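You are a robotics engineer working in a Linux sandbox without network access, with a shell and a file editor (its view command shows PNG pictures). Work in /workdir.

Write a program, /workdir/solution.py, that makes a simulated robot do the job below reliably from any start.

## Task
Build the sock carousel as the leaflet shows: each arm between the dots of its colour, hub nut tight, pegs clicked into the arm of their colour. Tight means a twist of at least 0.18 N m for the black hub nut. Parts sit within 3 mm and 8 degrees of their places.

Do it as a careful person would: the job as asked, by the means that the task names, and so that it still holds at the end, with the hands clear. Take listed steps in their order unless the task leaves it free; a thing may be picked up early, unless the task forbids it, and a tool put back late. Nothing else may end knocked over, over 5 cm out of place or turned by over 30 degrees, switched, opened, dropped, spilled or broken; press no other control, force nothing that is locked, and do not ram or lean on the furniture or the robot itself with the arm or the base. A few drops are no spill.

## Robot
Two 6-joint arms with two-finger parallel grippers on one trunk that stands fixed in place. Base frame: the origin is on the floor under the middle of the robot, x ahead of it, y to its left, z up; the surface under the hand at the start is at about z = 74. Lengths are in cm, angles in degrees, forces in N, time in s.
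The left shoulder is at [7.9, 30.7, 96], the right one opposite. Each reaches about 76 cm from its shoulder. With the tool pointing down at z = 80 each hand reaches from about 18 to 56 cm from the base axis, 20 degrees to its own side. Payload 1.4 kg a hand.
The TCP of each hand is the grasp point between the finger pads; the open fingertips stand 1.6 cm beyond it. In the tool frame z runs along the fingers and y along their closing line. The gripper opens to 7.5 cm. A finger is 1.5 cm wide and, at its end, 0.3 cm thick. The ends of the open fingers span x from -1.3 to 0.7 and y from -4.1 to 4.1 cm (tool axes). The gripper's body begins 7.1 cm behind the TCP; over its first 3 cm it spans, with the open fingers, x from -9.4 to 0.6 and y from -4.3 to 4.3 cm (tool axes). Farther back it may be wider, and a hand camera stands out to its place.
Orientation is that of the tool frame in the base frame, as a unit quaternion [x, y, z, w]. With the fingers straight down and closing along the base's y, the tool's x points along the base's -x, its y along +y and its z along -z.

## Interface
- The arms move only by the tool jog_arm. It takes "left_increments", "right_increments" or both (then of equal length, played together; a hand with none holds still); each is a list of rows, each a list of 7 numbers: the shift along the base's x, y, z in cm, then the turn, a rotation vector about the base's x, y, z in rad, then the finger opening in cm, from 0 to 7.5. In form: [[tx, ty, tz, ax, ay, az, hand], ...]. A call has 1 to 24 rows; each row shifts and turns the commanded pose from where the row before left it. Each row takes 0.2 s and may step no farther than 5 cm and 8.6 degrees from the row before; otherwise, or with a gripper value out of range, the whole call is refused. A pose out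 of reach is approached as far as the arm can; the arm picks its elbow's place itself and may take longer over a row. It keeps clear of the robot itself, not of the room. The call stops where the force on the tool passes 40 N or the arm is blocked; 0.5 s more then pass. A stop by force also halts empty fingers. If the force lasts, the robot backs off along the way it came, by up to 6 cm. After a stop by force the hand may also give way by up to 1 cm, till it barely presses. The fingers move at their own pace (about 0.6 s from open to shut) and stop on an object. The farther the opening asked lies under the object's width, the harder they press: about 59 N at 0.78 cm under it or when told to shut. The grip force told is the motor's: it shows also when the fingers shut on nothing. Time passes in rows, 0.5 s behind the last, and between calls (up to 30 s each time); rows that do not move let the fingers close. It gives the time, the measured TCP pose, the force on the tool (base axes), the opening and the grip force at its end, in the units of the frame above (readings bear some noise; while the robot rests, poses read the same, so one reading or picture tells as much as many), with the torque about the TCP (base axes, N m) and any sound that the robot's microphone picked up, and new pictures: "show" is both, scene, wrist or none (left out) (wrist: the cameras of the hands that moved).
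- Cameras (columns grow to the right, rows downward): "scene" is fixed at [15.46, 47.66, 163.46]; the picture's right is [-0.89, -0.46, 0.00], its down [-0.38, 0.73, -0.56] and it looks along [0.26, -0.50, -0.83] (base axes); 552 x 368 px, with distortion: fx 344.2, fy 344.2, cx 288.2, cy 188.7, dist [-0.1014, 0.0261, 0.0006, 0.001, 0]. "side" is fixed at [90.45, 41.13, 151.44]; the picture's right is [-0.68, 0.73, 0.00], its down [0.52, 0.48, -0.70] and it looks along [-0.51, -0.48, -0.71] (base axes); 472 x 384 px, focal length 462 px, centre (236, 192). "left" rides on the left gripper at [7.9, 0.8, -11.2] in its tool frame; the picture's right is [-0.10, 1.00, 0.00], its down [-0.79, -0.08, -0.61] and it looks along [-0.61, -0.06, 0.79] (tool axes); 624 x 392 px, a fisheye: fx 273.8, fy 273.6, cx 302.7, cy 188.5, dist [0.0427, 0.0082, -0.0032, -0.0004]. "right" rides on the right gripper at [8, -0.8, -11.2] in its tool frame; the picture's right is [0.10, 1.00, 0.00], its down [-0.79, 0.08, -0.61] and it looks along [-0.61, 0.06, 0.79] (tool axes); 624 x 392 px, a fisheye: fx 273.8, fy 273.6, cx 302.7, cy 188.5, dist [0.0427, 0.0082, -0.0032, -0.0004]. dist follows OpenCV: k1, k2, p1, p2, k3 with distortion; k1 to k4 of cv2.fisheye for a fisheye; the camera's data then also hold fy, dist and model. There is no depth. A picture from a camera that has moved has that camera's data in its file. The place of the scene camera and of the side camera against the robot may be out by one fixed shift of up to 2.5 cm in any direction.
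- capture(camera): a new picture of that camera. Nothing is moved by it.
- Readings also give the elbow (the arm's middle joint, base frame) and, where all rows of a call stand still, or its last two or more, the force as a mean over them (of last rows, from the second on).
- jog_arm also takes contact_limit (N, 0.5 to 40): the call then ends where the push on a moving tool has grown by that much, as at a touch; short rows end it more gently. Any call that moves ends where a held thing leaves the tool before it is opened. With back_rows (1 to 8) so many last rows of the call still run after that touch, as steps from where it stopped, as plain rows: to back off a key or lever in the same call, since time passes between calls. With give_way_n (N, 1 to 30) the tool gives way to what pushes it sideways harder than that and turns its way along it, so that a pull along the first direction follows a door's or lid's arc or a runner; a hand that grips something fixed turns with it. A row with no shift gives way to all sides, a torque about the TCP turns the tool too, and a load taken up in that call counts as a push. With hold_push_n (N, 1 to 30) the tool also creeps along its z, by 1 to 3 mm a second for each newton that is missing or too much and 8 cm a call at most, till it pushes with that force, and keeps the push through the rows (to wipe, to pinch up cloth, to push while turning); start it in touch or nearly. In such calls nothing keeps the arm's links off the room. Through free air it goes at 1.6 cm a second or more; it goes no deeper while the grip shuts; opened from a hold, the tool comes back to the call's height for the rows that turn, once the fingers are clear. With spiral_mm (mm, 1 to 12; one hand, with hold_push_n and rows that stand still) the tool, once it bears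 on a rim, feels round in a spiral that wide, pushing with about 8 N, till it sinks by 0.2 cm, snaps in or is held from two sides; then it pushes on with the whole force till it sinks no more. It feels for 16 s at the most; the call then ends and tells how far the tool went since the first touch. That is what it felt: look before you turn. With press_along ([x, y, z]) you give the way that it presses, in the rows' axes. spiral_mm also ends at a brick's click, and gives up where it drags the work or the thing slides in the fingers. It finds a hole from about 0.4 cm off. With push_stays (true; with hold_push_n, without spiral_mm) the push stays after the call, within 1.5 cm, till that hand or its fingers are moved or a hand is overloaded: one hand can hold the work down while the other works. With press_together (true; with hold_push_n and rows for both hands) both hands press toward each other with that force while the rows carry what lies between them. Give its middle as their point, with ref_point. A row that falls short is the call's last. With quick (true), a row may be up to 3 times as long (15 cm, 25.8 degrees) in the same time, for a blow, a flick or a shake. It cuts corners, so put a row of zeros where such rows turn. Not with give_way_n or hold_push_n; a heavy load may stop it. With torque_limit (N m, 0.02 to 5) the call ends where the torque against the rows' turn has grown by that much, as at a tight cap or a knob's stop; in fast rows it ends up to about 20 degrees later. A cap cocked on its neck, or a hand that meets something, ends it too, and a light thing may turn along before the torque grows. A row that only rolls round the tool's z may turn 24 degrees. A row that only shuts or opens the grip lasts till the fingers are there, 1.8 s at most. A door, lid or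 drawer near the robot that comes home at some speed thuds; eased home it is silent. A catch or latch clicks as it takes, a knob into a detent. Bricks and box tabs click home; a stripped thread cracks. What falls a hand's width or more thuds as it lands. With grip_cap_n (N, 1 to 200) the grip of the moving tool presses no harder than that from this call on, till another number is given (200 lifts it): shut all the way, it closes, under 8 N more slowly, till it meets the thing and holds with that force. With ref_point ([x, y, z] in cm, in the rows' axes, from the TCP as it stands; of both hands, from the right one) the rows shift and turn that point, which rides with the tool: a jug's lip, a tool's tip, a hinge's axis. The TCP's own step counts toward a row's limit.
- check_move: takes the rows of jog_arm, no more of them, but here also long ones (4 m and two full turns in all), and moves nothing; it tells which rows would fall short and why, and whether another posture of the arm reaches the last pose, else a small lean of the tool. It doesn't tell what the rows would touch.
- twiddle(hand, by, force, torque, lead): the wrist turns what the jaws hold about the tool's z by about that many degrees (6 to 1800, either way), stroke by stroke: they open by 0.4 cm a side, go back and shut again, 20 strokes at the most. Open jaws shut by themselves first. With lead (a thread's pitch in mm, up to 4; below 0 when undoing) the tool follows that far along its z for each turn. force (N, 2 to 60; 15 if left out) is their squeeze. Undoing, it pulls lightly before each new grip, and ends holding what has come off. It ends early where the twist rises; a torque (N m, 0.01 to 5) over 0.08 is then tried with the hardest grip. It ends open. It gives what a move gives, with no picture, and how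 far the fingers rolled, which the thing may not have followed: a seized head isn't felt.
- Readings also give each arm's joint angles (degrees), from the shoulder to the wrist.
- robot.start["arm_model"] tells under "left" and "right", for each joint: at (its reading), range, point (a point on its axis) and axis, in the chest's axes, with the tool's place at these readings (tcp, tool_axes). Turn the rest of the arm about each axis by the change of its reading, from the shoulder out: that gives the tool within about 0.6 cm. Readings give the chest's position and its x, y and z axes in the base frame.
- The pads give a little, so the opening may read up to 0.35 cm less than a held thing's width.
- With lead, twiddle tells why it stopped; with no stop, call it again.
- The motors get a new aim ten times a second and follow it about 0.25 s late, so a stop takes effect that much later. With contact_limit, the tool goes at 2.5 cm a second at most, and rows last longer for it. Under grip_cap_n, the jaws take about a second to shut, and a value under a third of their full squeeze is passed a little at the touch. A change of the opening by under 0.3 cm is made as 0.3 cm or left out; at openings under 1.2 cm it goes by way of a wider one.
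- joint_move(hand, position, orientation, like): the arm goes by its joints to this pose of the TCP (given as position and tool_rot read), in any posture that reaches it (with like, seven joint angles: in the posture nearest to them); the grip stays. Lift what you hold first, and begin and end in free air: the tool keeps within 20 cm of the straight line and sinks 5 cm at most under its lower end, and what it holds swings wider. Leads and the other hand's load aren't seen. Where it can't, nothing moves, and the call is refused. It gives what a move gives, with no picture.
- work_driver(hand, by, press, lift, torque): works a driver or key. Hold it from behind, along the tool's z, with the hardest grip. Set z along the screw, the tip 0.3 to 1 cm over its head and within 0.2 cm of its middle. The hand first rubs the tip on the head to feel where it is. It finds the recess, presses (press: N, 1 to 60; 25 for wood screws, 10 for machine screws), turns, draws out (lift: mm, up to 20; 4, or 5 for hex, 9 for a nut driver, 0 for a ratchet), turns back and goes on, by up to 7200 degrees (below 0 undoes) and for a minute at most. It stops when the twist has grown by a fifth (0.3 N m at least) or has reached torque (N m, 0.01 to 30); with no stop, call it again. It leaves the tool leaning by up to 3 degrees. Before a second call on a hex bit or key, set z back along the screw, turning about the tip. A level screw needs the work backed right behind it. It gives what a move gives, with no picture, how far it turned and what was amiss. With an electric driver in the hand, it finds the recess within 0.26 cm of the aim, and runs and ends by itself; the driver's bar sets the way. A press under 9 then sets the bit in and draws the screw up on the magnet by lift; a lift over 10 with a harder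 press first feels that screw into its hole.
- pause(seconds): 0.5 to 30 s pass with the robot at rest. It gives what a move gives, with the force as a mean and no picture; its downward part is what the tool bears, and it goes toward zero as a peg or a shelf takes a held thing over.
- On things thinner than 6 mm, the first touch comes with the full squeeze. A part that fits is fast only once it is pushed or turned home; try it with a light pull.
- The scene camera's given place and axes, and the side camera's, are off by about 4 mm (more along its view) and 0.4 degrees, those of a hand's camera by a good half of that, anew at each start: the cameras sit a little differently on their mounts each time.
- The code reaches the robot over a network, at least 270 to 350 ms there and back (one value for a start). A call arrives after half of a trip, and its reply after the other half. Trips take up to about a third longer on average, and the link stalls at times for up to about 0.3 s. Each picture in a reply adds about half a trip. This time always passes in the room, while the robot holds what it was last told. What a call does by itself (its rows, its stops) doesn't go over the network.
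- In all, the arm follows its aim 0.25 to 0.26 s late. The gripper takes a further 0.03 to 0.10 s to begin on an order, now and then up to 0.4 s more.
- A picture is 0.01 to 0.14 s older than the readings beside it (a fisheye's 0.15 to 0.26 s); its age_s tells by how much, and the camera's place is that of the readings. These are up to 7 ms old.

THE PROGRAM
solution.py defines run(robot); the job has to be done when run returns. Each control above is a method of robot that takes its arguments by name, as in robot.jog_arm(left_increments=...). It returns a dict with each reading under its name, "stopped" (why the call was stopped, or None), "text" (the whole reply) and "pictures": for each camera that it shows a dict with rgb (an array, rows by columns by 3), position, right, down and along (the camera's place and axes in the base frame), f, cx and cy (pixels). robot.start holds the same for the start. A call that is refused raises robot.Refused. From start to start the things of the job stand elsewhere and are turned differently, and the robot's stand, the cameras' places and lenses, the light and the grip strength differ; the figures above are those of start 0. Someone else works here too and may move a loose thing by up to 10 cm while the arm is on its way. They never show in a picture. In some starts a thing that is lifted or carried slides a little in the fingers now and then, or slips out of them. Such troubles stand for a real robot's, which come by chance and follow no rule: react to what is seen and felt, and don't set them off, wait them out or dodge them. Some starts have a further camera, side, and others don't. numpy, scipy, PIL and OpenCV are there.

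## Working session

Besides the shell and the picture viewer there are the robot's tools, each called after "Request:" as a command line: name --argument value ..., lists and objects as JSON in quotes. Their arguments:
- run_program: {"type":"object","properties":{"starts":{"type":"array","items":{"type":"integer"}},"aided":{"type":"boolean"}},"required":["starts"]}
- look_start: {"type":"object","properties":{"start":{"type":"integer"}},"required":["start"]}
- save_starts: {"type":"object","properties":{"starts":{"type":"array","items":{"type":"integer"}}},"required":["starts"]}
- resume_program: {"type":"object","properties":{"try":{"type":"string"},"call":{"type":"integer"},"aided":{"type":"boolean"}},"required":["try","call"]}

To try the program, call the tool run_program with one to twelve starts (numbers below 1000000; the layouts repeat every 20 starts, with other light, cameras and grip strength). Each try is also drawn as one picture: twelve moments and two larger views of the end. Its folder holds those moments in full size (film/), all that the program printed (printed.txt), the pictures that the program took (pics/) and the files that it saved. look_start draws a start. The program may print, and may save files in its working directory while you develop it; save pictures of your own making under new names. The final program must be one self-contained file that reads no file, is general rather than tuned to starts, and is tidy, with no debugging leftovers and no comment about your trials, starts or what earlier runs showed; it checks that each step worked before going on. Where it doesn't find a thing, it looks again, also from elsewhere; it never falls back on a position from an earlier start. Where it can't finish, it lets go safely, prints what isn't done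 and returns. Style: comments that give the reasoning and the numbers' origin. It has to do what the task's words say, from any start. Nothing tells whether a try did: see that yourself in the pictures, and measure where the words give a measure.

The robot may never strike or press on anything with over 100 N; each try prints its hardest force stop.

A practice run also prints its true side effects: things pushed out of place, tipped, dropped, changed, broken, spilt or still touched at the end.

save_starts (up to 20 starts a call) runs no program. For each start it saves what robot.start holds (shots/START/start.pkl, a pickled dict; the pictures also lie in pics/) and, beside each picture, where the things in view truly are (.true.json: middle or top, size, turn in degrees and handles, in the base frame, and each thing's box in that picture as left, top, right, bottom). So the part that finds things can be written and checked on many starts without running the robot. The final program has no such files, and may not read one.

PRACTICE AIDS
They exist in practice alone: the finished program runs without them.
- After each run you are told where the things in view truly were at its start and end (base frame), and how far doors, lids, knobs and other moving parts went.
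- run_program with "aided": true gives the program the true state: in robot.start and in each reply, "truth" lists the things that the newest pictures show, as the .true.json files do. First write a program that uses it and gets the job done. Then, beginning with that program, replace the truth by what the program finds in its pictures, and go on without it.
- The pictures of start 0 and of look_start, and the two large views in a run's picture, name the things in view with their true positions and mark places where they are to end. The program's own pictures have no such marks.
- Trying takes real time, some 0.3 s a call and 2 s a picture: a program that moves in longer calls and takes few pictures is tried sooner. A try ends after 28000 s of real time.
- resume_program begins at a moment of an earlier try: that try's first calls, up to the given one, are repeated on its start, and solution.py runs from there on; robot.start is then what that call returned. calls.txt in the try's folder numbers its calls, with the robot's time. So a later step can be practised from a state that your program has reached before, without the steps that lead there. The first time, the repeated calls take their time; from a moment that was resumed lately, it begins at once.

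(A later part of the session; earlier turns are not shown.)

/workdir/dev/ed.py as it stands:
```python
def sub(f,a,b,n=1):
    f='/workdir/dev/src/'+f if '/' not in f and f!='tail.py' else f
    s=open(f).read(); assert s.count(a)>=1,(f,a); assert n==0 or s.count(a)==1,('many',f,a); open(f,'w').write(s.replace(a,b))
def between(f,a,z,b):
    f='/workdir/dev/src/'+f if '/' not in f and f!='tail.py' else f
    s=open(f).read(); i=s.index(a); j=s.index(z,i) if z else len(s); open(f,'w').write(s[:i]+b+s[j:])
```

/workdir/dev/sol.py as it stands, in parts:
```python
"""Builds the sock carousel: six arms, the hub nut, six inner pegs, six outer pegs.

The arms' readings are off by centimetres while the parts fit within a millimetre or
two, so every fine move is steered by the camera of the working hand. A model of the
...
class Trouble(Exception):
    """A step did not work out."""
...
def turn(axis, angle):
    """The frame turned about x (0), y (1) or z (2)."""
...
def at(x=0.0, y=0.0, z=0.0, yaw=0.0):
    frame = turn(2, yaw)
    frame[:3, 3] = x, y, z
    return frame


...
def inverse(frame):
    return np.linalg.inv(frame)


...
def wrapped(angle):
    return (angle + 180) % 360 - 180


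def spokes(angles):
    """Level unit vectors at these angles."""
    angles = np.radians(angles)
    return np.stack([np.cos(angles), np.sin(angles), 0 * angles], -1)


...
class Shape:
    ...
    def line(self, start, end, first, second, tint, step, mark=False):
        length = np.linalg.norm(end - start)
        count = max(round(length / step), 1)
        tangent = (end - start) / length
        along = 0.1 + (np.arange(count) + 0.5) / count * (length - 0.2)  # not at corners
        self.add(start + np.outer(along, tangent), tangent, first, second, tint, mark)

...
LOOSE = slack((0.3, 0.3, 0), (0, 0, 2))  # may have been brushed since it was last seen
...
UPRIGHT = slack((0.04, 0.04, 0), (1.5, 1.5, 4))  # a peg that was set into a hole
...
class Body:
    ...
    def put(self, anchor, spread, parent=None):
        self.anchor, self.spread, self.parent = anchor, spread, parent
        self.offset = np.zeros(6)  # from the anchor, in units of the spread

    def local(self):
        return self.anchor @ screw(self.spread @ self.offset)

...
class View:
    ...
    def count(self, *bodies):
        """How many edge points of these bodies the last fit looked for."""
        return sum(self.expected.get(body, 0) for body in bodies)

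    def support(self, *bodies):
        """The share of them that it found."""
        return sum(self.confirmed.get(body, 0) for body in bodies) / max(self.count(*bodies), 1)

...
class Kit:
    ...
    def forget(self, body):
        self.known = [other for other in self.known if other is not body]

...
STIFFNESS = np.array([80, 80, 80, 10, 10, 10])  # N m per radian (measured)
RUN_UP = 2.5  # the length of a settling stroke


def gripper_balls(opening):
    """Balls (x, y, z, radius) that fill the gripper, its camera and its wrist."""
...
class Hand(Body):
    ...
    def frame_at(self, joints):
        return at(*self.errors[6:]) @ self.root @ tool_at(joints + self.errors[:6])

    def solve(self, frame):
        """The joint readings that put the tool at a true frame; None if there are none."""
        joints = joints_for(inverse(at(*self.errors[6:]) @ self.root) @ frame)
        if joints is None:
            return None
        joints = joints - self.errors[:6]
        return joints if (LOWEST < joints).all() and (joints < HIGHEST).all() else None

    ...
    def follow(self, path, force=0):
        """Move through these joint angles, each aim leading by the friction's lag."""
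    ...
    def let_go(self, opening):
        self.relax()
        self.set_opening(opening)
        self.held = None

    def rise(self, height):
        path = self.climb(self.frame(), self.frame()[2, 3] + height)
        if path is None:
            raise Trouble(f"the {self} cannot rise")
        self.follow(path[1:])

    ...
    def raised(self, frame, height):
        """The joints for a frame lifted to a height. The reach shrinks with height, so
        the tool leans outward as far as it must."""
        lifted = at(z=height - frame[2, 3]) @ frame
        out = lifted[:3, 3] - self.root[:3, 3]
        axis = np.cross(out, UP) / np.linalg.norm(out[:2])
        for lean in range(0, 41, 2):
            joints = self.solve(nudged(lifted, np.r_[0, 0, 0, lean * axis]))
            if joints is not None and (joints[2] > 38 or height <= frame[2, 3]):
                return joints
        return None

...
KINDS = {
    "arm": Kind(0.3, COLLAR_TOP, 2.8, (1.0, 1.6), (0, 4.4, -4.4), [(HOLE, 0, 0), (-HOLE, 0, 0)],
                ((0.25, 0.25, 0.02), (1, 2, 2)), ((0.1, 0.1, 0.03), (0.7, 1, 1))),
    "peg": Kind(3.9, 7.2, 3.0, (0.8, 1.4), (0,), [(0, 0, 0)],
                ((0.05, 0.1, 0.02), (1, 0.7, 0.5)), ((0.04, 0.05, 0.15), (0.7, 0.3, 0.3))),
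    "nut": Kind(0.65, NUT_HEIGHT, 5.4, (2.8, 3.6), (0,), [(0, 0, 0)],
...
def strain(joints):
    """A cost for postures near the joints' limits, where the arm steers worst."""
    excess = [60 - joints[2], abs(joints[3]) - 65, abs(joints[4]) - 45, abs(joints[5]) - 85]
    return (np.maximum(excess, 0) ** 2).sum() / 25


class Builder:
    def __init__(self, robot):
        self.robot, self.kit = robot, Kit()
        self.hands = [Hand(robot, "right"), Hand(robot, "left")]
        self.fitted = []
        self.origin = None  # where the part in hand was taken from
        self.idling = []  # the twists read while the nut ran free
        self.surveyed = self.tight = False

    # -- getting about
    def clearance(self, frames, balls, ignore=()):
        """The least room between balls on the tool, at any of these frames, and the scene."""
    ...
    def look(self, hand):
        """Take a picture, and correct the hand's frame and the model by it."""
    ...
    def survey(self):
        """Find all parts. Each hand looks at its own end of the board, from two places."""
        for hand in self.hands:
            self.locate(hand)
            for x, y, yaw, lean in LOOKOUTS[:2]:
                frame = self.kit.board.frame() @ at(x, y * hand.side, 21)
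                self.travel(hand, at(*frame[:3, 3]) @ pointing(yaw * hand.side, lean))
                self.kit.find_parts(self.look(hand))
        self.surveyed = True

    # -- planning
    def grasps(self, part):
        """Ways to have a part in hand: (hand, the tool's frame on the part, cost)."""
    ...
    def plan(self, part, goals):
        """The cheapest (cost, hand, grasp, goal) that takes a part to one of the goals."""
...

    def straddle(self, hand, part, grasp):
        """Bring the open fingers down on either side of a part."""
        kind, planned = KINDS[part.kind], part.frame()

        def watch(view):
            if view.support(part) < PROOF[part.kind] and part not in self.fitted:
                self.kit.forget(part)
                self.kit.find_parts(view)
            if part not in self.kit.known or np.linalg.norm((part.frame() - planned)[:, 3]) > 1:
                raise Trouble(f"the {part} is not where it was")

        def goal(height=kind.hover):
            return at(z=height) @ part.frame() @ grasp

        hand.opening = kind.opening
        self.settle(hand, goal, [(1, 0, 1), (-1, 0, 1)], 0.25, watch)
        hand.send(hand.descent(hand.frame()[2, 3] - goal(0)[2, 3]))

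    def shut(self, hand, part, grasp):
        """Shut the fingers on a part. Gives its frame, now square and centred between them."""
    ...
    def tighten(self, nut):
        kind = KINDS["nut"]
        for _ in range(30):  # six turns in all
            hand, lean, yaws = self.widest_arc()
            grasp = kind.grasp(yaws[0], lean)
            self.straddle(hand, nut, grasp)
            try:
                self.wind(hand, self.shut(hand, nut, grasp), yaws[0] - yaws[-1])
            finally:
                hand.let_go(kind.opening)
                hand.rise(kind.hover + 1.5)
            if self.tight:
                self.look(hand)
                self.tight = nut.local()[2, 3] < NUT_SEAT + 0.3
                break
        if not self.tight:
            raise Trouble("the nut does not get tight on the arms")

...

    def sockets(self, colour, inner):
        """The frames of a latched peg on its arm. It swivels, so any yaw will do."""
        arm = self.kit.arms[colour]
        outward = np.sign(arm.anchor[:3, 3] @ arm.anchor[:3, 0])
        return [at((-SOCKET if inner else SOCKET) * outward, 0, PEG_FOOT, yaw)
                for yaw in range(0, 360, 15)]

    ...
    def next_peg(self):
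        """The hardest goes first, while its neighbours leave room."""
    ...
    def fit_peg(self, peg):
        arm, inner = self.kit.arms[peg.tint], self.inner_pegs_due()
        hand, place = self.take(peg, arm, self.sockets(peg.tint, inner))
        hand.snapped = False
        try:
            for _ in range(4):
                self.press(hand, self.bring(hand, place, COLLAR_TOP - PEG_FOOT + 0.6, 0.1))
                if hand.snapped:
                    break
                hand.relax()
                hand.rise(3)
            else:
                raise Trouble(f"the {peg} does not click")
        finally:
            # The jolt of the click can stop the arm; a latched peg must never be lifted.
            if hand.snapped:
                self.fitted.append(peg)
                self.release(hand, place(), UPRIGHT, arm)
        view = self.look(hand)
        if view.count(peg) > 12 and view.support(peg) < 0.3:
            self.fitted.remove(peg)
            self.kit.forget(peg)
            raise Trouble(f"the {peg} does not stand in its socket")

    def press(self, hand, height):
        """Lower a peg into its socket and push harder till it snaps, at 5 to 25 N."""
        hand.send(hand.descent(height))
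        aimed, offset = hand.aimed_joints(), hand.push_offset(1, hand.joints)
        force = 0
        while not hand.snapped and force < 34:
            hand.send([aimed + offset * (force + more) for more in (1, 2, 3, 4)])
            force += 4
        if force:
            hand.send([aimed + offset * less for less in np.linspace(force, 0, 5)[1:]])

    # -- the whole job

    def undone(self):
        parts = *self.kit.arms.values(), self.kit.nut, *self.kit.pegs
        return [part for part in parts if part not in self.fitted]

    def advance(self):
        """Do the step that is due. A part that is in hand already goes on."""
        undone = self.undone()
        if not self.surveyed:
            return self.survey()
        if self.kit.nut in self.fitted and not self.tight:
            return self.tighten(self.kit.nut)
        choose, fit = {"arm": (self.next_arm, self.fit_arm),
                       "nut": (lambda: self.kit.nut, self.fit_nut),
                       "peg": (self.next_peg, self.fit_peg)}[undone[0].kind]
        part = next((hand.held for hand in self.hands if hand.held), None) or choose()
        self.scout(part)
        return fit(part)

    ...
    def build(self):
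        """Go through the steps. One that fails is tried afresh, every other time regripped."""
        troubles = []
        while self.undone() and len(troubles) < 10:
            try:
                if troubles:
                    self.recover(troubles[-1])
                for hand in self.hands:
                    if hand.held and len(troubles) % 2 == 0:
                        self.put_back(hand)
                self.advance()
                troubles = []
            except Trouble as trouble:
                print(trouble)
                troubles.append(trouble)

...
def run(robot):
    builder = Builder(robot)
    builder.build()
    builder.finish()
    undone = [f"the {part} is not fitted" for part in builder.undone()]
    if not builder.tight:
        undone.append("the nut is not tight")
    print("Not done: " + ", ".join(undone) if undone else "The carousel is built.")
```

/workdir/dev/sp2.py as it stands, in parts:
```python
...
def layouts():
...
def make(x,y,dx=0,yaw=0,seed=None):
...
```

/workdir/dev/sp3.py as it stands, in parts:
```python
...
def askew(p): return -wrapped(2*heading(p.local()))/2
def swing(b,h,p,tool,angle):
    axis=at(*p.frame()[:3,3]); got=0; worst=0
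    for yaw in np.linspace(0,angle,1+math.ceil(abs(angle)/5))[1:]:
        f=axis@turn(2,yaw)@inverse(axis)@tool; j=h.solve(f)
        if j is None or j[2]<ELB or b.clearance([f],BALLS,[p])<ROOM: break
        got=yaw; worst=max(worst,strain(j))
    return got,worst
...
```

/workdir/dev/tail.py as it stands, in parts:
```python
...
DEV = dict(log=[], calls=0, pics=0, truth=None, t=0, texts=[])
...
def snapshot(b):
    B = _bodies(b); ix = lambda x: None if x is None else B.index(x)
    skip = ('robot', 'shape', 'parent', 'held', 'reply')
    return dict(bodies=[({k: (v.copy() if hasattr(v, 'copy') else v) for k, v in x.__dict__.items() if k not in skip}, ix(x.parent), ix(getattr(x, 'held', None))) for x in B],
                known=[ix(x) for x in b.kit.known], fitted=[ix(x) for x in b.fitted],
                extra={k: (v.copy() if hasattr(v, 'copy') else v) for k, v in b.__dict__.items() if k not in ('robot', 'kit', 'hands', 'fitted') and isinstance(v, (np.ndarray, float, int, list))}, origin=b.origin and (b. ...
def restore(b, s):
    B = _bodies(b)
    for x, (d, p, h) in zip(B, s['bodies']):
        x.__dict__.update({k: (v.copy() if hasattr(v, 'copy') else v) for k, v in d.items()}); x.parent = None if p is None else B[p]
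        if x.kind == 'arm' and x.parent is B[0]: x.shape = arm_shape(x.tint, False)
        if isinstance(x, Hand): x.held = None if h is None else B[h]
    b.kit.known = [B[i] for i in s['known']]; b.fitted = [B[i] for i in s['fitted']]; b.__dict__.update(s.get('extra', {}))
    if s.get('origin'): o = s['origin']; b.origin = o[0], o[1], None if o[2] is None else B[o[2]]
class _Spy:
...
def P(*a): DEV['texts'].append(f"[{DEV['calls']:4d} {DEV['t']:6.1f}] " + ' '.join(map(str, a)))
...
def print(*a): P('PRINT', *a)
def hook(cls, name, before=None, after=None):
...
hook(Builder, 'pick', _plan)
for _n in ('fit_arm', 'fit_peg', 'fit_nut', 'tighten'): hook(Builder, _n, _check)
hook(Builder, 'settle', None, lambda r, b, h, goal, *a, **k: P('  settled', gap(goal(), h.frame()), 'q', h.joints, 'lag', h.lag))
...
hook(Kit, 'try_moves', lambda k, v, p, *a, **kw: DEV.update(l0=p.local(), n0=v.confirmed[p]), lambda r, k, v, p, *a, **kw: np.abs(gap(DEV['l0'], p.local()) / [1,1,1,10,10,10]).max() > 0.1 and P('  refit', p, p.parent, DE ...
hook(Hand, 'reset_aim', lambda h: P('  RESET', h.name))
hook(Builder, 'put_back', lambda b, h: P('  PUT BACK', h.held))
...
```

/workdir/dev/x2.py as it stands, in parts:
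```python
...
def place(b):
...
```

```bash
cd /workdir/dev; cp -r src src_b; python - <<'P'
from ed import *
sub('p1.py','''def spokes(angles):''','''def askew(frame, base):
    """The least turn about the base's z that makes a frame's y parallel to the base's."""
    x, y, _ = (inverse(base) @ frame)[:3, 1]
    return wrapped(2 * math.degrees(math.atan2(x, y))) / 2


def spokes(angles):''')

sub('p6.py','''        self.origin = None  # where the part in hand was taken from
''','''        self.origin = None  # where the part in hand was taken from
        self.home = None  # where the wheel is kept
        self.crooked = {}  # latched pegs not yet seen in line, with the grips left for each
''')
sub('p6.py','''        self.surveyed = True
''','''        # Beyond x = 45 the wheel's far sockets are at the end of the reach, so it is wanted
        # nearer, by at most half of the 5 cm that a thing may move.
        self.home = self.kit.wheel.frame()[:2, 3]
        self.home[0] -= np.clip(self.home[0] - 45, 0, 2.5)
        self.surveyed = True
''')

sub('p7.py','''    def straddle(self, hand, part, grasp):
        """Bring the open fingers down on either side of a part."""''','''    def straddle(self, hand, part, grasp, lift=0):
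        """Bring the open fingers down on either side of a part, to lift over the grasp."""''')
sub('p7.py','goal(0)[2, 3]))','goal(lift)[2, 3]))')
sub('p7.py','''yaws[0] - yaws[-1])
''','''yaws[0] - yaws[-1])
                if not self.tight:
                    self.draw_wheel(hand)
''')
sub('p7.py','''    def sockets(self, colour, inner):
        """The frames of a latched peg on its arm. It swivels, so any yaw will do."""''','''    def draw_wheel(self, hand):
        """The work makes the wheel creep away; draw it home by the gripped nut."""
        wheel, start = self.kit.wheel, hand.frame()
        way = self.home - wheel.frame()[:2, 3]
        path = [hand.solve(at(*share * way) @ start) for share in np.linspace(0, 1, 10)]
        if np.linalg.norm(way) > 0.8 and all(joints is not None for joints in path):
            hand.follow(path, force=RESTING)
            wheel.put(at(*(hand.frame() - start)[:2, 3]) @ wheel.frame(), LOOSE)

    def sockets(self, colour, inner):
        """The frames of a latched peg on its arm. It latches at any yaw, and then swivels."""''')
between('p7.py','''                self.fitted.append(peg)
''','''    def press(''','''                self.fitted.append(peg)
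                self.crooked[peg], hand.held = 4, None
                peg.put(inverse(arm.frame()) @ place(), UPRIGHT, arm)
                self.swivel(hand, peg)
        self.check_peg(hand, peg)

''')
sub('p7.py','''    # -- the whole job
''','''    def swing(self, hand, peg, tool):
        """The path on which a hand turns a latched peg into line with its arm, as the
        leaflet draws it. It ends early where reach or room runs out."""
        axis, angle = at(*peg.frame()[:3, 3]), askew(tool, peg.parent.frame())
        balls = np.vstack([gripper_balls(opening) for opening in (1.1, KINDS["peg"].opening)])
        path = []
        for yaw in np.linspace(0, angle, 1 + math.ceil(abs(angle) / 4)):
            frame = axis @ turn(2, yaw) @ inverse(axis) @ tool
            joints = hand.solve(frame)
            if joints is None or joints[2] < BENT or self.clearance([frame], balls, [peg]) < 0.7:
                break
            path.append(joints)
        return path

    def swivel(self, hand, peg):
        """Turn the latched peg between the fingers as far into line as it goes, and let go."""
        kind, arm = KINDS["peg"], peg.parent
        path = self.swing(hand, peg, hand.frame())[1:]
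        try:
            if path and not hand.jolted:
                hand.follow(path, force=RESTING)
        finally:
            peg.put(at(*peg.anchor[:3, 3], -askew(hand.frame(), arm.frame())), UPRIGHT, arm)
            hand.let_go(kind.opening)
            hand.rise(kind.hover + 1.5)

    def check_peg(self, hand, peg):
        view = self.look(hand)
        if view.count(peg) > 12 and view.support(peg) < 0.3:
            del self.crooked[peg]
            self.fitted.remove(peg)
            self.kit.forget(peg)
            raise Trouble(f"the {peg} does not stand in its socket")
        # The hand that left it tells its yaw within 2 degrees, the picture within 4.
        if abs(askew(peg.anchor, at())) < 4 and abs(askew(peg.local(), at())) < 7:
            del self.crooked[peg]

    def line_up(self, peg):
        """Swivel a peg on with a new grip, near its top so that the camera clears the others."""
        self.crooked[peg] -= 1
        lift, options = 1.5, []
        for hand, grasp, cost in self.grasps(peg):
            path = self.swing(hand, peg, at(z=lift) @ peg.frame() @ grasp)
            if path:
                rest = abs(askew(hand.frame_at(path[-1]), peg.parent.frame()))
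                options.append((cost + strain(path[-1]) + 10 * rest, hand, grasp))
        if not options:
            raise Trouble(f"no hand can turn the {peg}")
        _, hand, grasp = min(options, key=lambda option: option[0])
        self.straddle(hand, peg, grasp, lift)
        self.shut(hand, peg, grasp)
        self.swivel(hand, peg)
        self.check_peg(hand, peg)

    # -- the whole job
''')
sub('p7.py','''        choose, fit = {"arm"''','''        for peg, grips in self.crooked.items():
            if grips:
                return self.line_up(peg)
        choose, fit = {"arm"''')
sub('p7.py','while self.undone() and len(troubles) < 10:','while (self.undone() or any(self.crooked.values())) and len(troubles) < 10:')
sub('p7.py','''    if not builder.tight:''','''    undone += [f"the {peg} is not in line with its arm" for peg in builder.crooked]
    if not builder.tight:''')
sub('p5.py','''RUN_UP = 2.5  # the length of a settling stroke
''','''RUN_UP = 2.5  # the length of a settling stroke
RESTING = 3  # N: a light push, so that a hand on the wheel does not lift it
BENT = 38  # with the elbow straighter than this, the arm hardly steers outward
''')
sub('p5.py','joints[2] > 38 or','joints[2] > BENT or')
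sub('p1.py','''six inner pegs, six outer pegs.
''','''six inner pegs, six outer pegs.
Each peg is clicked in at whatever yaw the hand reaches, then swivelled into line.
''')
sub('tail.py',"'fit_nut', 'tighten'):","'fit_nut', 'tighten', 'line_up'):")
sub('tail.py',"hook(Hand, 'reset_aim'","""hook(Builder, 'swivel', lambda b, h, p: DEV.update(a0=askew(h.frame(), p.parent.frame()), p0=h.frame()), lambda r, b, h, p: P('  SWIVEL', h.name, p, '%.1f -> %.1f' % (DEV['a0'], askew(p.anchor, at()))))
hook(Builder, 'draw_wheel', lambda b, h: DEV.update(w0=b.kit.wheel.frame()[:2, 3]), lambda r, b, h: P('  DRAW', DEV['w0'], b.kit.wheel.frame()[:2, 3], 'home', b.home))
hook(Hand, 'reset_aim'""")
sub('tail.py',"fitted=[ix(x) for x in b.fitted],","fitted=[ix(x) for x in b.fitted], crooked={ix(x): n for x, n in b.crooked.items()},")
sub('tail.py',"    if s.get('origin'):","    b.crooked = {B[i]: n for i, n in s.get('crooked', {}).items()}\n    if s.get('origin'):")
P
./mk.sh; awk 'length>100{print FILENAME": "FNR": "length}' sol.py
cat > sp4.py <<'P'
from sp2 import *
def do(b,h,p,tool):
    path=b.swing(h,p,tool)
    if path: p.put(at(*p.anchor[:3,3],-askew(h.frame_at(path[-1]),p.parent.frame())),UPRIGHT,p.parent)
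for seed in map(int,sys.argv[1].split(',')):
    for (x,y) in sorted(layouts()):
        r=np.random.default_rng(seed*100+x+y); dx=-np.clip(x-45,0,2.5)+r.uniform(0,2); yaw=r.uniform(-10,4)
        b=make(x,y,dx,yaw,seed*7+x); k=b.kit; out=[]; b.crooked={}
        b.straddle=lambda h,p,g,lift: (do(b,h,p,at(z=lift)@p.frame()@g),S.append(f',{h.name[0].upper()}{-math.degrees(math.asin(g[2,0])):.0f}>{askew(p.anchor,at()):.0f}'))
        b.shut=b.swivel=b.check_peg=lambda *a:None
        for n in range(12):
            p=b.next_peg(); arm=k.arms[p.tint]; pl=b.plan(p,arm.frame()@b.sockets(p.tint,n<6))
            if not pl: out.append(str(p)+' NONE'); break
            c,h,g,goal=pl; lean=-math.degrees(math.asin(g[2,0]))
            p.put(inverse(arm.frame())@goal,UPRIGHT,arm); b.fitted.append(p); b.crooked[p]=4
            a=askew(p.anchor,at()); do(b,h,p,goal@g)
            S=[f'{p.tint[:2]}{"io"[n>5]}{h.name[0].upper()}{lean:.0f}:{a:.0f}>{askew(p.anchor,at()):.0f}']
            while abs(askew(p.anchor,at()))>3 and b.crooked[p]:
                try: b.line_up(p)
                except Trouble as t: S.append('T')
            if abs(askew(p.anchor,at()))>3: S.append('!!!')
            if len(S)>1: out.append(''.join(S))
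        print(x,y,'%.1f %.0f'%(dx,yaw),'  '.join(out))
P
(python sp4.py 1,2,3 > /tmp/s1.txt & python sp4.py 4,5,6 > /tmp/s2.txt; wait); sort /tmp/s1.txt /tmp/s2.txt
```

```text
39 -6 0.2 -2 
39 -6 0.2 1 
39 -6 0.7 -2 oroR5:75>16,R5>0
39 -6 1.1 -1 yeoL20:60>4,R20>0
39 -6 1.8 2 
39 -6 2.0 -3 
44 -11 0.2 -2 reiL35:-45>-7,R5>0  yeoL35:60>28,R25>0  puoL25:-90>-35,R5>0
44 -11 0.2 1 yeiL30:75>24,R10>0  puoL25:-90>-27,R5>0
44 -11 0.7 -2 reiL35:-45>-7,R5>0  yeoL35:60>28,R25>0  puoL25:-90>-39,R5>0
44 -11 1.1 -1 reiL35:-45>-8,R5>0  yeoL35:60>28,R30>0  puoL25:-90>-39,R5>0
44 -11 1.8 2 yeoL35:60>32,R30>0  puoL30:90>31,R5>0
44 -11 2.0 -3 reiL40:-45>-4,R5>0  yeiL35:75>24,R15>0  puoL25:-90>-43,R5>0
44 -16 1.3 -2 yeiL40:75>39,R10>0  oroR40:-30>-30,R15>0  reoR40:-90>-59,R5>0  puoL35:90>47,R5>0
44 -16 1.3 -3 yeiL40:75>39,R10>0  oroR40:-60>-60,R15>-0  puoL35:-90>-51,R5>0
44 -16 1.3 -4 yeiL40:75>39,R10>0  oroR40:-60>-60,R15>0  puoL35:-90>-51,R5>0
44 -16 1.8 -6 yeiL40:75>36,R15>0  oroR40:-60>-60,R15>0  puoL35:75>36,R5>0
44 -16 1.9 -5 yeiL40:75>39,R15>0  oroR40:-60>-60,R15>-0  puoL35:-90>-51,R5>0
44 -16 2.0 -2 yeiL40:75>36,R10>0  oroR40:-60>-60,R15>0  puoL35:-90>-47,R5>0
44 -6 0.6 -1 yeoL30:60>8,R30>-0
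44 -6 0.8 2 yeoL30:60>16,R30>0  puoL20:-90>-12,R5>0
44 -6 1.1 1 yeoL30:60>16,R30>0  puoL20:-90>-8,R5>0
44 -6 1.1 3 yeoL30:60>12,R30>0  puoL20:-90>-8,R5>0
44 -6 1.5 3 yeoL30:60>16,R30>0  puoL20:-90>-16,R5>0  groL5:60>16,L5>0
44 -6 1.7 -0 yeoL30:60>20,R30>0  puoL20:-90>-12,R5>0
49 -1 -1.2 -2 yeoL30:60>4,R40>0  oroR25:-60>-8,R35>0
49 -1 -1.2 -5 yeoL35:45>4,R40>0  oroR25:-60>-8,R40>0
49 -1 -1.2 0 yeoL30:60>12,R40>0  oroR25:-60>-4,R35>0
49 -1 -2.1 -1 yeoL30:60>4,R40>0  oroR25:-60>-4,R35>0
49 -1 -2.1 -2 yeoL30:60>4,R35>0
49 -1 -2.4 -8 yeoL30:45>11,R40>0
49 -11 -0.8 -0 reiL45:-45>-8,R5>0  yeiL40:75>32,R25>0  puoL30:-90>-51,R5>0
49 -11 -1.0 3 reiL40:-45>-11,R5>0  yeiL35:75>36,R20>-0  puoL30:-90>-47,R5>0
49 -11 -1.4 1 reiL40:-45>-8,R5>0  yeiL35:75>32,R20>0  puoL30:-90>-39,R5>0
49 -11 -1.4 3 reiL40:-45>-8,R5>0  yeiL35:75>36,R20>0  puoL30:-90>-43,R5>0
49 -11 -1.7 2 reiL40:-45>-7,R5>0  yeiL35:75>36,R15>0  puoL30:-90>-47,R5>0
49 -11 -1.9 -1 reiL40:-45>-11,R5>0  yeiL35:75>36,R20>0  puoL30:-90>-47,R5>0
49 4 -0.6 -2 griR30:45>4,L5>0  oroR35:-60>-12,L35>-0
49 4 -0.9 -9 oroR30:-75>-20,L35>0  bloR20:-90>-23,L5>0
49 4 -1.1 -1 oroR30:-60>-20,L40>0
49 4 -1.7 -2 oroR30:-60>-20,L40>0
49 4 -2.0 -1 oroR30:-60>-12,L35>0
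49 4 -2.1 -4 oroR30:-60>-20,L35>0
```

Request:
run_program --starts '[202,205,207,119]' --aided true

```text
start 202: the program ran to its end; ended at 1681 s after 738 calls; force stops 0; side effects: none; picture: runs/035_start202/film.png
truly, at the start (base frame, cm): red carousel arm middle [37.5, -26.0, 75.6], turned -90.0 degrees; orange carousel arm middle [37.5, 24.0, 75.6], turned -90.0 degrees; yellow carousel arm middle [42.5, -26.0, 75.6], turned -90.0 degrees; green carousel arm middle [47.5, 24.0, 75.6], turned -90.0 degrees; blue carousel arm middle [47.5, -26.0, 75.6], turned -90.0 degrees; purple carousel arm middle [42.5, 24.0, 75.6], turned -90.0 degrees; red swivel peg middle [60.0, 19.5, 78.7], turned 0.0 degrees; red swivel peg middle [54.0, -31.9, 78.7], turned 0.0 degrees; orange swivel peg middle [54.0, 24.7, 78.7], turned 0.0 degrees; orange swivel peg middle [54.0, -21.5, 78.7], turned 0.0 degrees; yellow swivel peg middle [60.0, -31.9, 78.7], turned 0.0 degrees; yellow swivel peg middle [60.0, 24.7, 78.7], turned 0.0 degrees; green swivel peg middle [60.0, -21.5, 78.7], turned 0.0 degrees; green swivel peg middle [54.0, 29.9, 78.7], turned 0.0 degrees; blue swivel peg middle [54.0, -26.7, 78.7], turned 0.0 degrees; blue swivel peg middle [54.0, 19.5, 78.7], turned 0.0 degrees
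truly, at the end (base frame, cm): red carousel arm middle [47.3, -8.6, 76.4], turned -90.0 degrees; orange carousel arm middle [54.2, -4.6, 76.4], turned -30.0 degrees; yellow carousel arm middle [54.2, 3.3, 76.4], turned -150.0 degrees; green carousel arm middle [47.3, 7.2, 76.4], turned -90.0 degrees; blue carousel arm middle [40.5, 3.3, 76.4], turned 150.0 degrees; purple carousel arm middle [40.5, -4.7, 76.4], turned 30.0 degrees; red swivel peg middle [47.4, -6.1, 79.8], turned -90.0 degrees; red swivel peg middle [47.3, -11.1, 79.8], turned 89.0 degrees; orange swivel peg middle [52.0, -3.4, 79.8], turned -30.0 degrees; orange swivel peg middle [56.3, -5.8, 79.8], turned -28.0 degrees; yellow swivel peg middle [52.0, 2.1, 79.8], turned 30.0 degrees; yellow swivel peg middle [56.3, 4.6, 79.8], turned 31.0 degrees; green swivel peg middle [47.3, 4.7, 79.8], turned 90.0 degrees; green swivel peg middle [47.3, 9.7, 79.8], turned -89.0 degrees; blue swivel peg middle [38.3, 4.5, 79.8], turned -28.0 degrees; blue swivel peg middle [42.6, 2.0, 79.8], turned -30.0 degrees

start 205: the program ran to its end; ended at 1667 s after 742 calls; force stops 0; side effects: none; picture: runs/035_start205/film.png
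truly, at the start (base frame, cm): red carousel arm middle [37.5, -21.0, 75.6], turned -90.0 degrees; orange carousel arm middle [37.5, 29.0, 75.6], turned -90.0 degrees; yellow carousel arm middle [42.5, -21.0, 75.6], turned -90.0 degrees; green carousel arm middle [47.5, 29.0, 75.6], turned -90.0 degrees; blue carousel arm middle [47.5, -21.0, 75.6], turned -90.0 degrees; purple carousel arm middle [42.5, 29.0, 75.6], turned -90.0 degrees; red swivel peg middle [60.0, 24.5, 78.7], turned 0.0 degrees; red swivel peg middle [54.0, -26.9, 78.7], turned 0.0 degrees; orange swivel peg middle [54.0, 29.7, 78.7], turned 0.0 degrees; orange swivel peg middle [54.0, -16.5, 78.7], turned 0.0 degrees; yellow swivel peg middle [60.0, -26.9, 78.7], turned 0.0 degrees; yellow swivel peg middle [60.0, 29.7, 78.7], turned 0.0 degrees; green swivel peg middle [60.0, -16.5, 78.7], turned 0.0 degrees; green swivel peg middle [54.0, 34.9, 78.7], turned 0.0 degrees; blue swivel peg middle [54.0, -21.7, 78.7], turned 0.0 degrees; blue swivel peg middle [54.0, 24.5, 78.7], turned 0.0 degrees
truly, at the end (base frame, cm): red carousel arm middle [47.8, -3.3, 76.4], turned -90.0 degrees; orange carousel arm middle [54.7, 0.6, 76.4], turned -30.0 degrees; yellow carousel arm middle [54.7, 8.5, 76.4], turned -150.0 degrees; green carousel arm middle [47.9, 12.5, 76.4], turned -90.0 degrees; blue carousel arm middle [41.0, 8.5, 76.4], turned -30.0 degrees; purple carousel arm middle [41.0, 0.7, 76.4], turned 30.0 degrees; red swivel peg middle [47.8, -0.8, 79.8], turned -89.0 degrees; red swivel peg middle [47.8, -5.8, 79.8], turned 89.0 degrees; orange swivel peg middle [52.6, 1.9, 79.8], turned -30.0 degrees; orange swivel peg middle [56.9, -0.7, 79.8], turned -29.0 degrees; yellow swivel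 peg middle [52.5, 7.3, 79.8], turned 30.0 degrees; yellow swivel peg middle [56.9, 9.8, 79.8], turned 30.0 degrees; green swivel peg middle [47.9, 10.0, 79.8], turned 90.0 degrees; green swivel peg middle [47.9, 15.0, 79.8], turned -89.0 degrees; blue swivel peg middle [38.8, 9.8, 79.8], turned -30.0 degrees; blue swivel peg middle [43.1, 7.3, 79.8], turned -30.0 degrees

start 207: the program ran to its end; ended at 1634 s after 746 calls; force stops 0; side effects: none; picture: runs/035_start207/film.png
truly, at the start (base frame, cm): red carousel arm middle [32.5, -41.0, 75.6], turned -90.0 degrees; orange carousel arm middle [32.5, 9.0, 75.6], turned -90.0 degrees; yellow carousel arm middle [37.5, -41.0, 75.6], turned -90.0 degrees; green carousel arm middle [42.5, 9.0, 75.6], turned -90.0 degrees; blue carousel arm middle [42.5, -41.0, 75.6], turned -90.0 degrees; purple carousel arm middle [37.5, 9.0, 75.6], turned -90.0 degrees; red swivel peg middle [55.0, 4.5, 78.7], turned 0.0 degrees; red swivel peg middle [49.0, -46.9, 78.7], turned 0.0 degrees; orange swivel peg middle [49.0, 9.7, 78.7], turned 0.0 degrees; orange swivel peg middle [49.0, -36.5, 78.7], turned 0.0 degrees; yellow swivel peg middle [55.0, -46.9, 78.7], turned 0.0 degrees; yellow swivel peg middle [55.0, 9.7, 78.7], turned 0.0 degrees; green swivel peg middle [55.0, -36.5, 78.7], turned 0.0 degrees; green swivel peg middle [49.0, 14.9, 78.7], turned 0.0 degrees; blue swivel peg middle [49.0, -41.7, 78.7], turned 0.0 degrees; blue swivel peg middle [49.0, 4.5, 78.7], turned 0.0 degrees
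truly, at the end (base frame, cm): red carousel arm middle [44.8, -24.6, 76.4], turned 93.0 degrees; orange carousel arm middle [51.5, -20.2, 76.4], turned 153.0 degrees; yellow carousel arm middle [51.1, -12.3, 76.4], turned 33.0 degrees; green carousel arm middle [44.1, -8.7, 76.4], turned -88.0 degrees; blue carousel arm middle [37.5, -13.0, 76.4], turned -28.0 degrees; purple carousel arm middle [37.8, -20.9, 76.4], turned -147.0 degrees; red swivel peg middle [44.7, -22.1, 79.8], turned -86.0 degrees; red swivel peg middle [44.9, -27.0, 79.8], turned 92.0 degrees; orange swivel peg middle [53.7, -21.4, 79.8], turned -26.0 degrees; orange swivel peg middle [49.3, -19.1, 79.8], turned -26.0 degrees; yellow swivel peg middle [53.2, -11.0, 79.8], turned 33.0 degrees; yellow swivel peg middle [49.0, -13.7, 79.8], turned 33.0 degrees; green swivel peg middle [44.2, -11.2, 79.8], turned 92.0 degrees; green swivel peg middle [44.0, -6.2, 79.8], turned -87.0 degrees; blue swivel peg middle [39.7, -14.1, 79.8], turned -26.0 degrees; blue swivel peg middle [35.2, -11.8, 79.8], turned -28.0 degrees

start 119: the program ran to its end; ended at 2008 s after 922 calls; force stops 0; side effects: none; picture: runs/035_start119/film.png
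truly, at the start (base frame, cm): red carousel arm middle [37.5, -36.0, 75.6], turned -90.0 degrees; orange carousel arm middle [37.5, 14.0, 75.6], turned -90.0 degrees; yellow carousel arm middle [42.5, -36.0, 75.6], turned -90.0 degrees; green carousel arm middle [47.5, 14.0, 75.6], turned -90.0 degrees; blue carousel arm middle [47.5, -36.0, 75.6], turned -90.0 degrees; purple carousel arm middle [42.5, 14.0, 75.6], turned -90.0 degrees; red swivel peg middle [60.0, 9.5, 78.7], turned 0.0 degrees; red swivel peg middle [54.0, -41.9, 78.7], turned 0.0 degrees; orange swivel peg middle [54.0, 14.7, 78.7], turned 0.0 degrees; orange swivel peg middle [54.0, -31.5, 78.7], turned 0.0 degrees; yellow swivel peg middle [60.0, -41.9, 78.7], turned 0.0 degrees; yellow swivel peg middle [60.0, 14.7, 78.7], turned 0.0 degrees; green swivel peg middle [60.0, -31.5, 78.7], turned 0.0 degrees; green swivel peg middle [54.0, 19.9, 78.7], turned 0.0 degrees; blue swivel peg middle [54.0, -36.7, 78.7], turned 0.0 degrees; blue swivel peg middle [54.0, 9.5, 78.7], turned 0.0 degrees
truly, at the end (base frame, cm): red carousel arm middle [46.9, -19.4, 76.4], turned 89.0 degrees; orange carousel arm middle [53.8, -15.6, 76.4], turned 149.0 degrees; yellow carousel arm middle [54.0, -7.6, 76.4], turned 30.0 degrees; green carousel arm middle [47.2, -3.6, 76.4], turned -91.0 degrees; blue carousel arm middle [40.3, -7.5, 76.4], turned -31.0 degrees; purple carousel arm middle [40.2, -15.4, 76.4], turned -151.0 degrees; red swivel peg middle [47.0, -16.9, 79.8], turned -90.0 degrees; red swivel peg middle [46.9, -21.9, 79.8], turned 88.0 degrees; orange swivel peg middle [51.6, -14.3, 79.8], turned -31.0 degrees; orange swivel peg middle [55.9, -16.9, 79.8], turned -31.0 degrees; yellow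 swivel peg middle [56.2, -6.4, 79.8], turned 29.0 degrees; yellow swivel peg middle [51.8, -8.9, 79.8], turned 29.0 degrees; green swivel peg middle [47.1, -6.1, 79.8], turned 89.0 degrees; green swivel peg middle [47.2, -1.1, 79.8], turned -90.0 degrees; blue swivel peg middle [42.4, -8.7, 79.8], turned -30.0 degrees; blue swivel peg middle [38.1, -6.2, 79.8], turned -31.0 degrees
```

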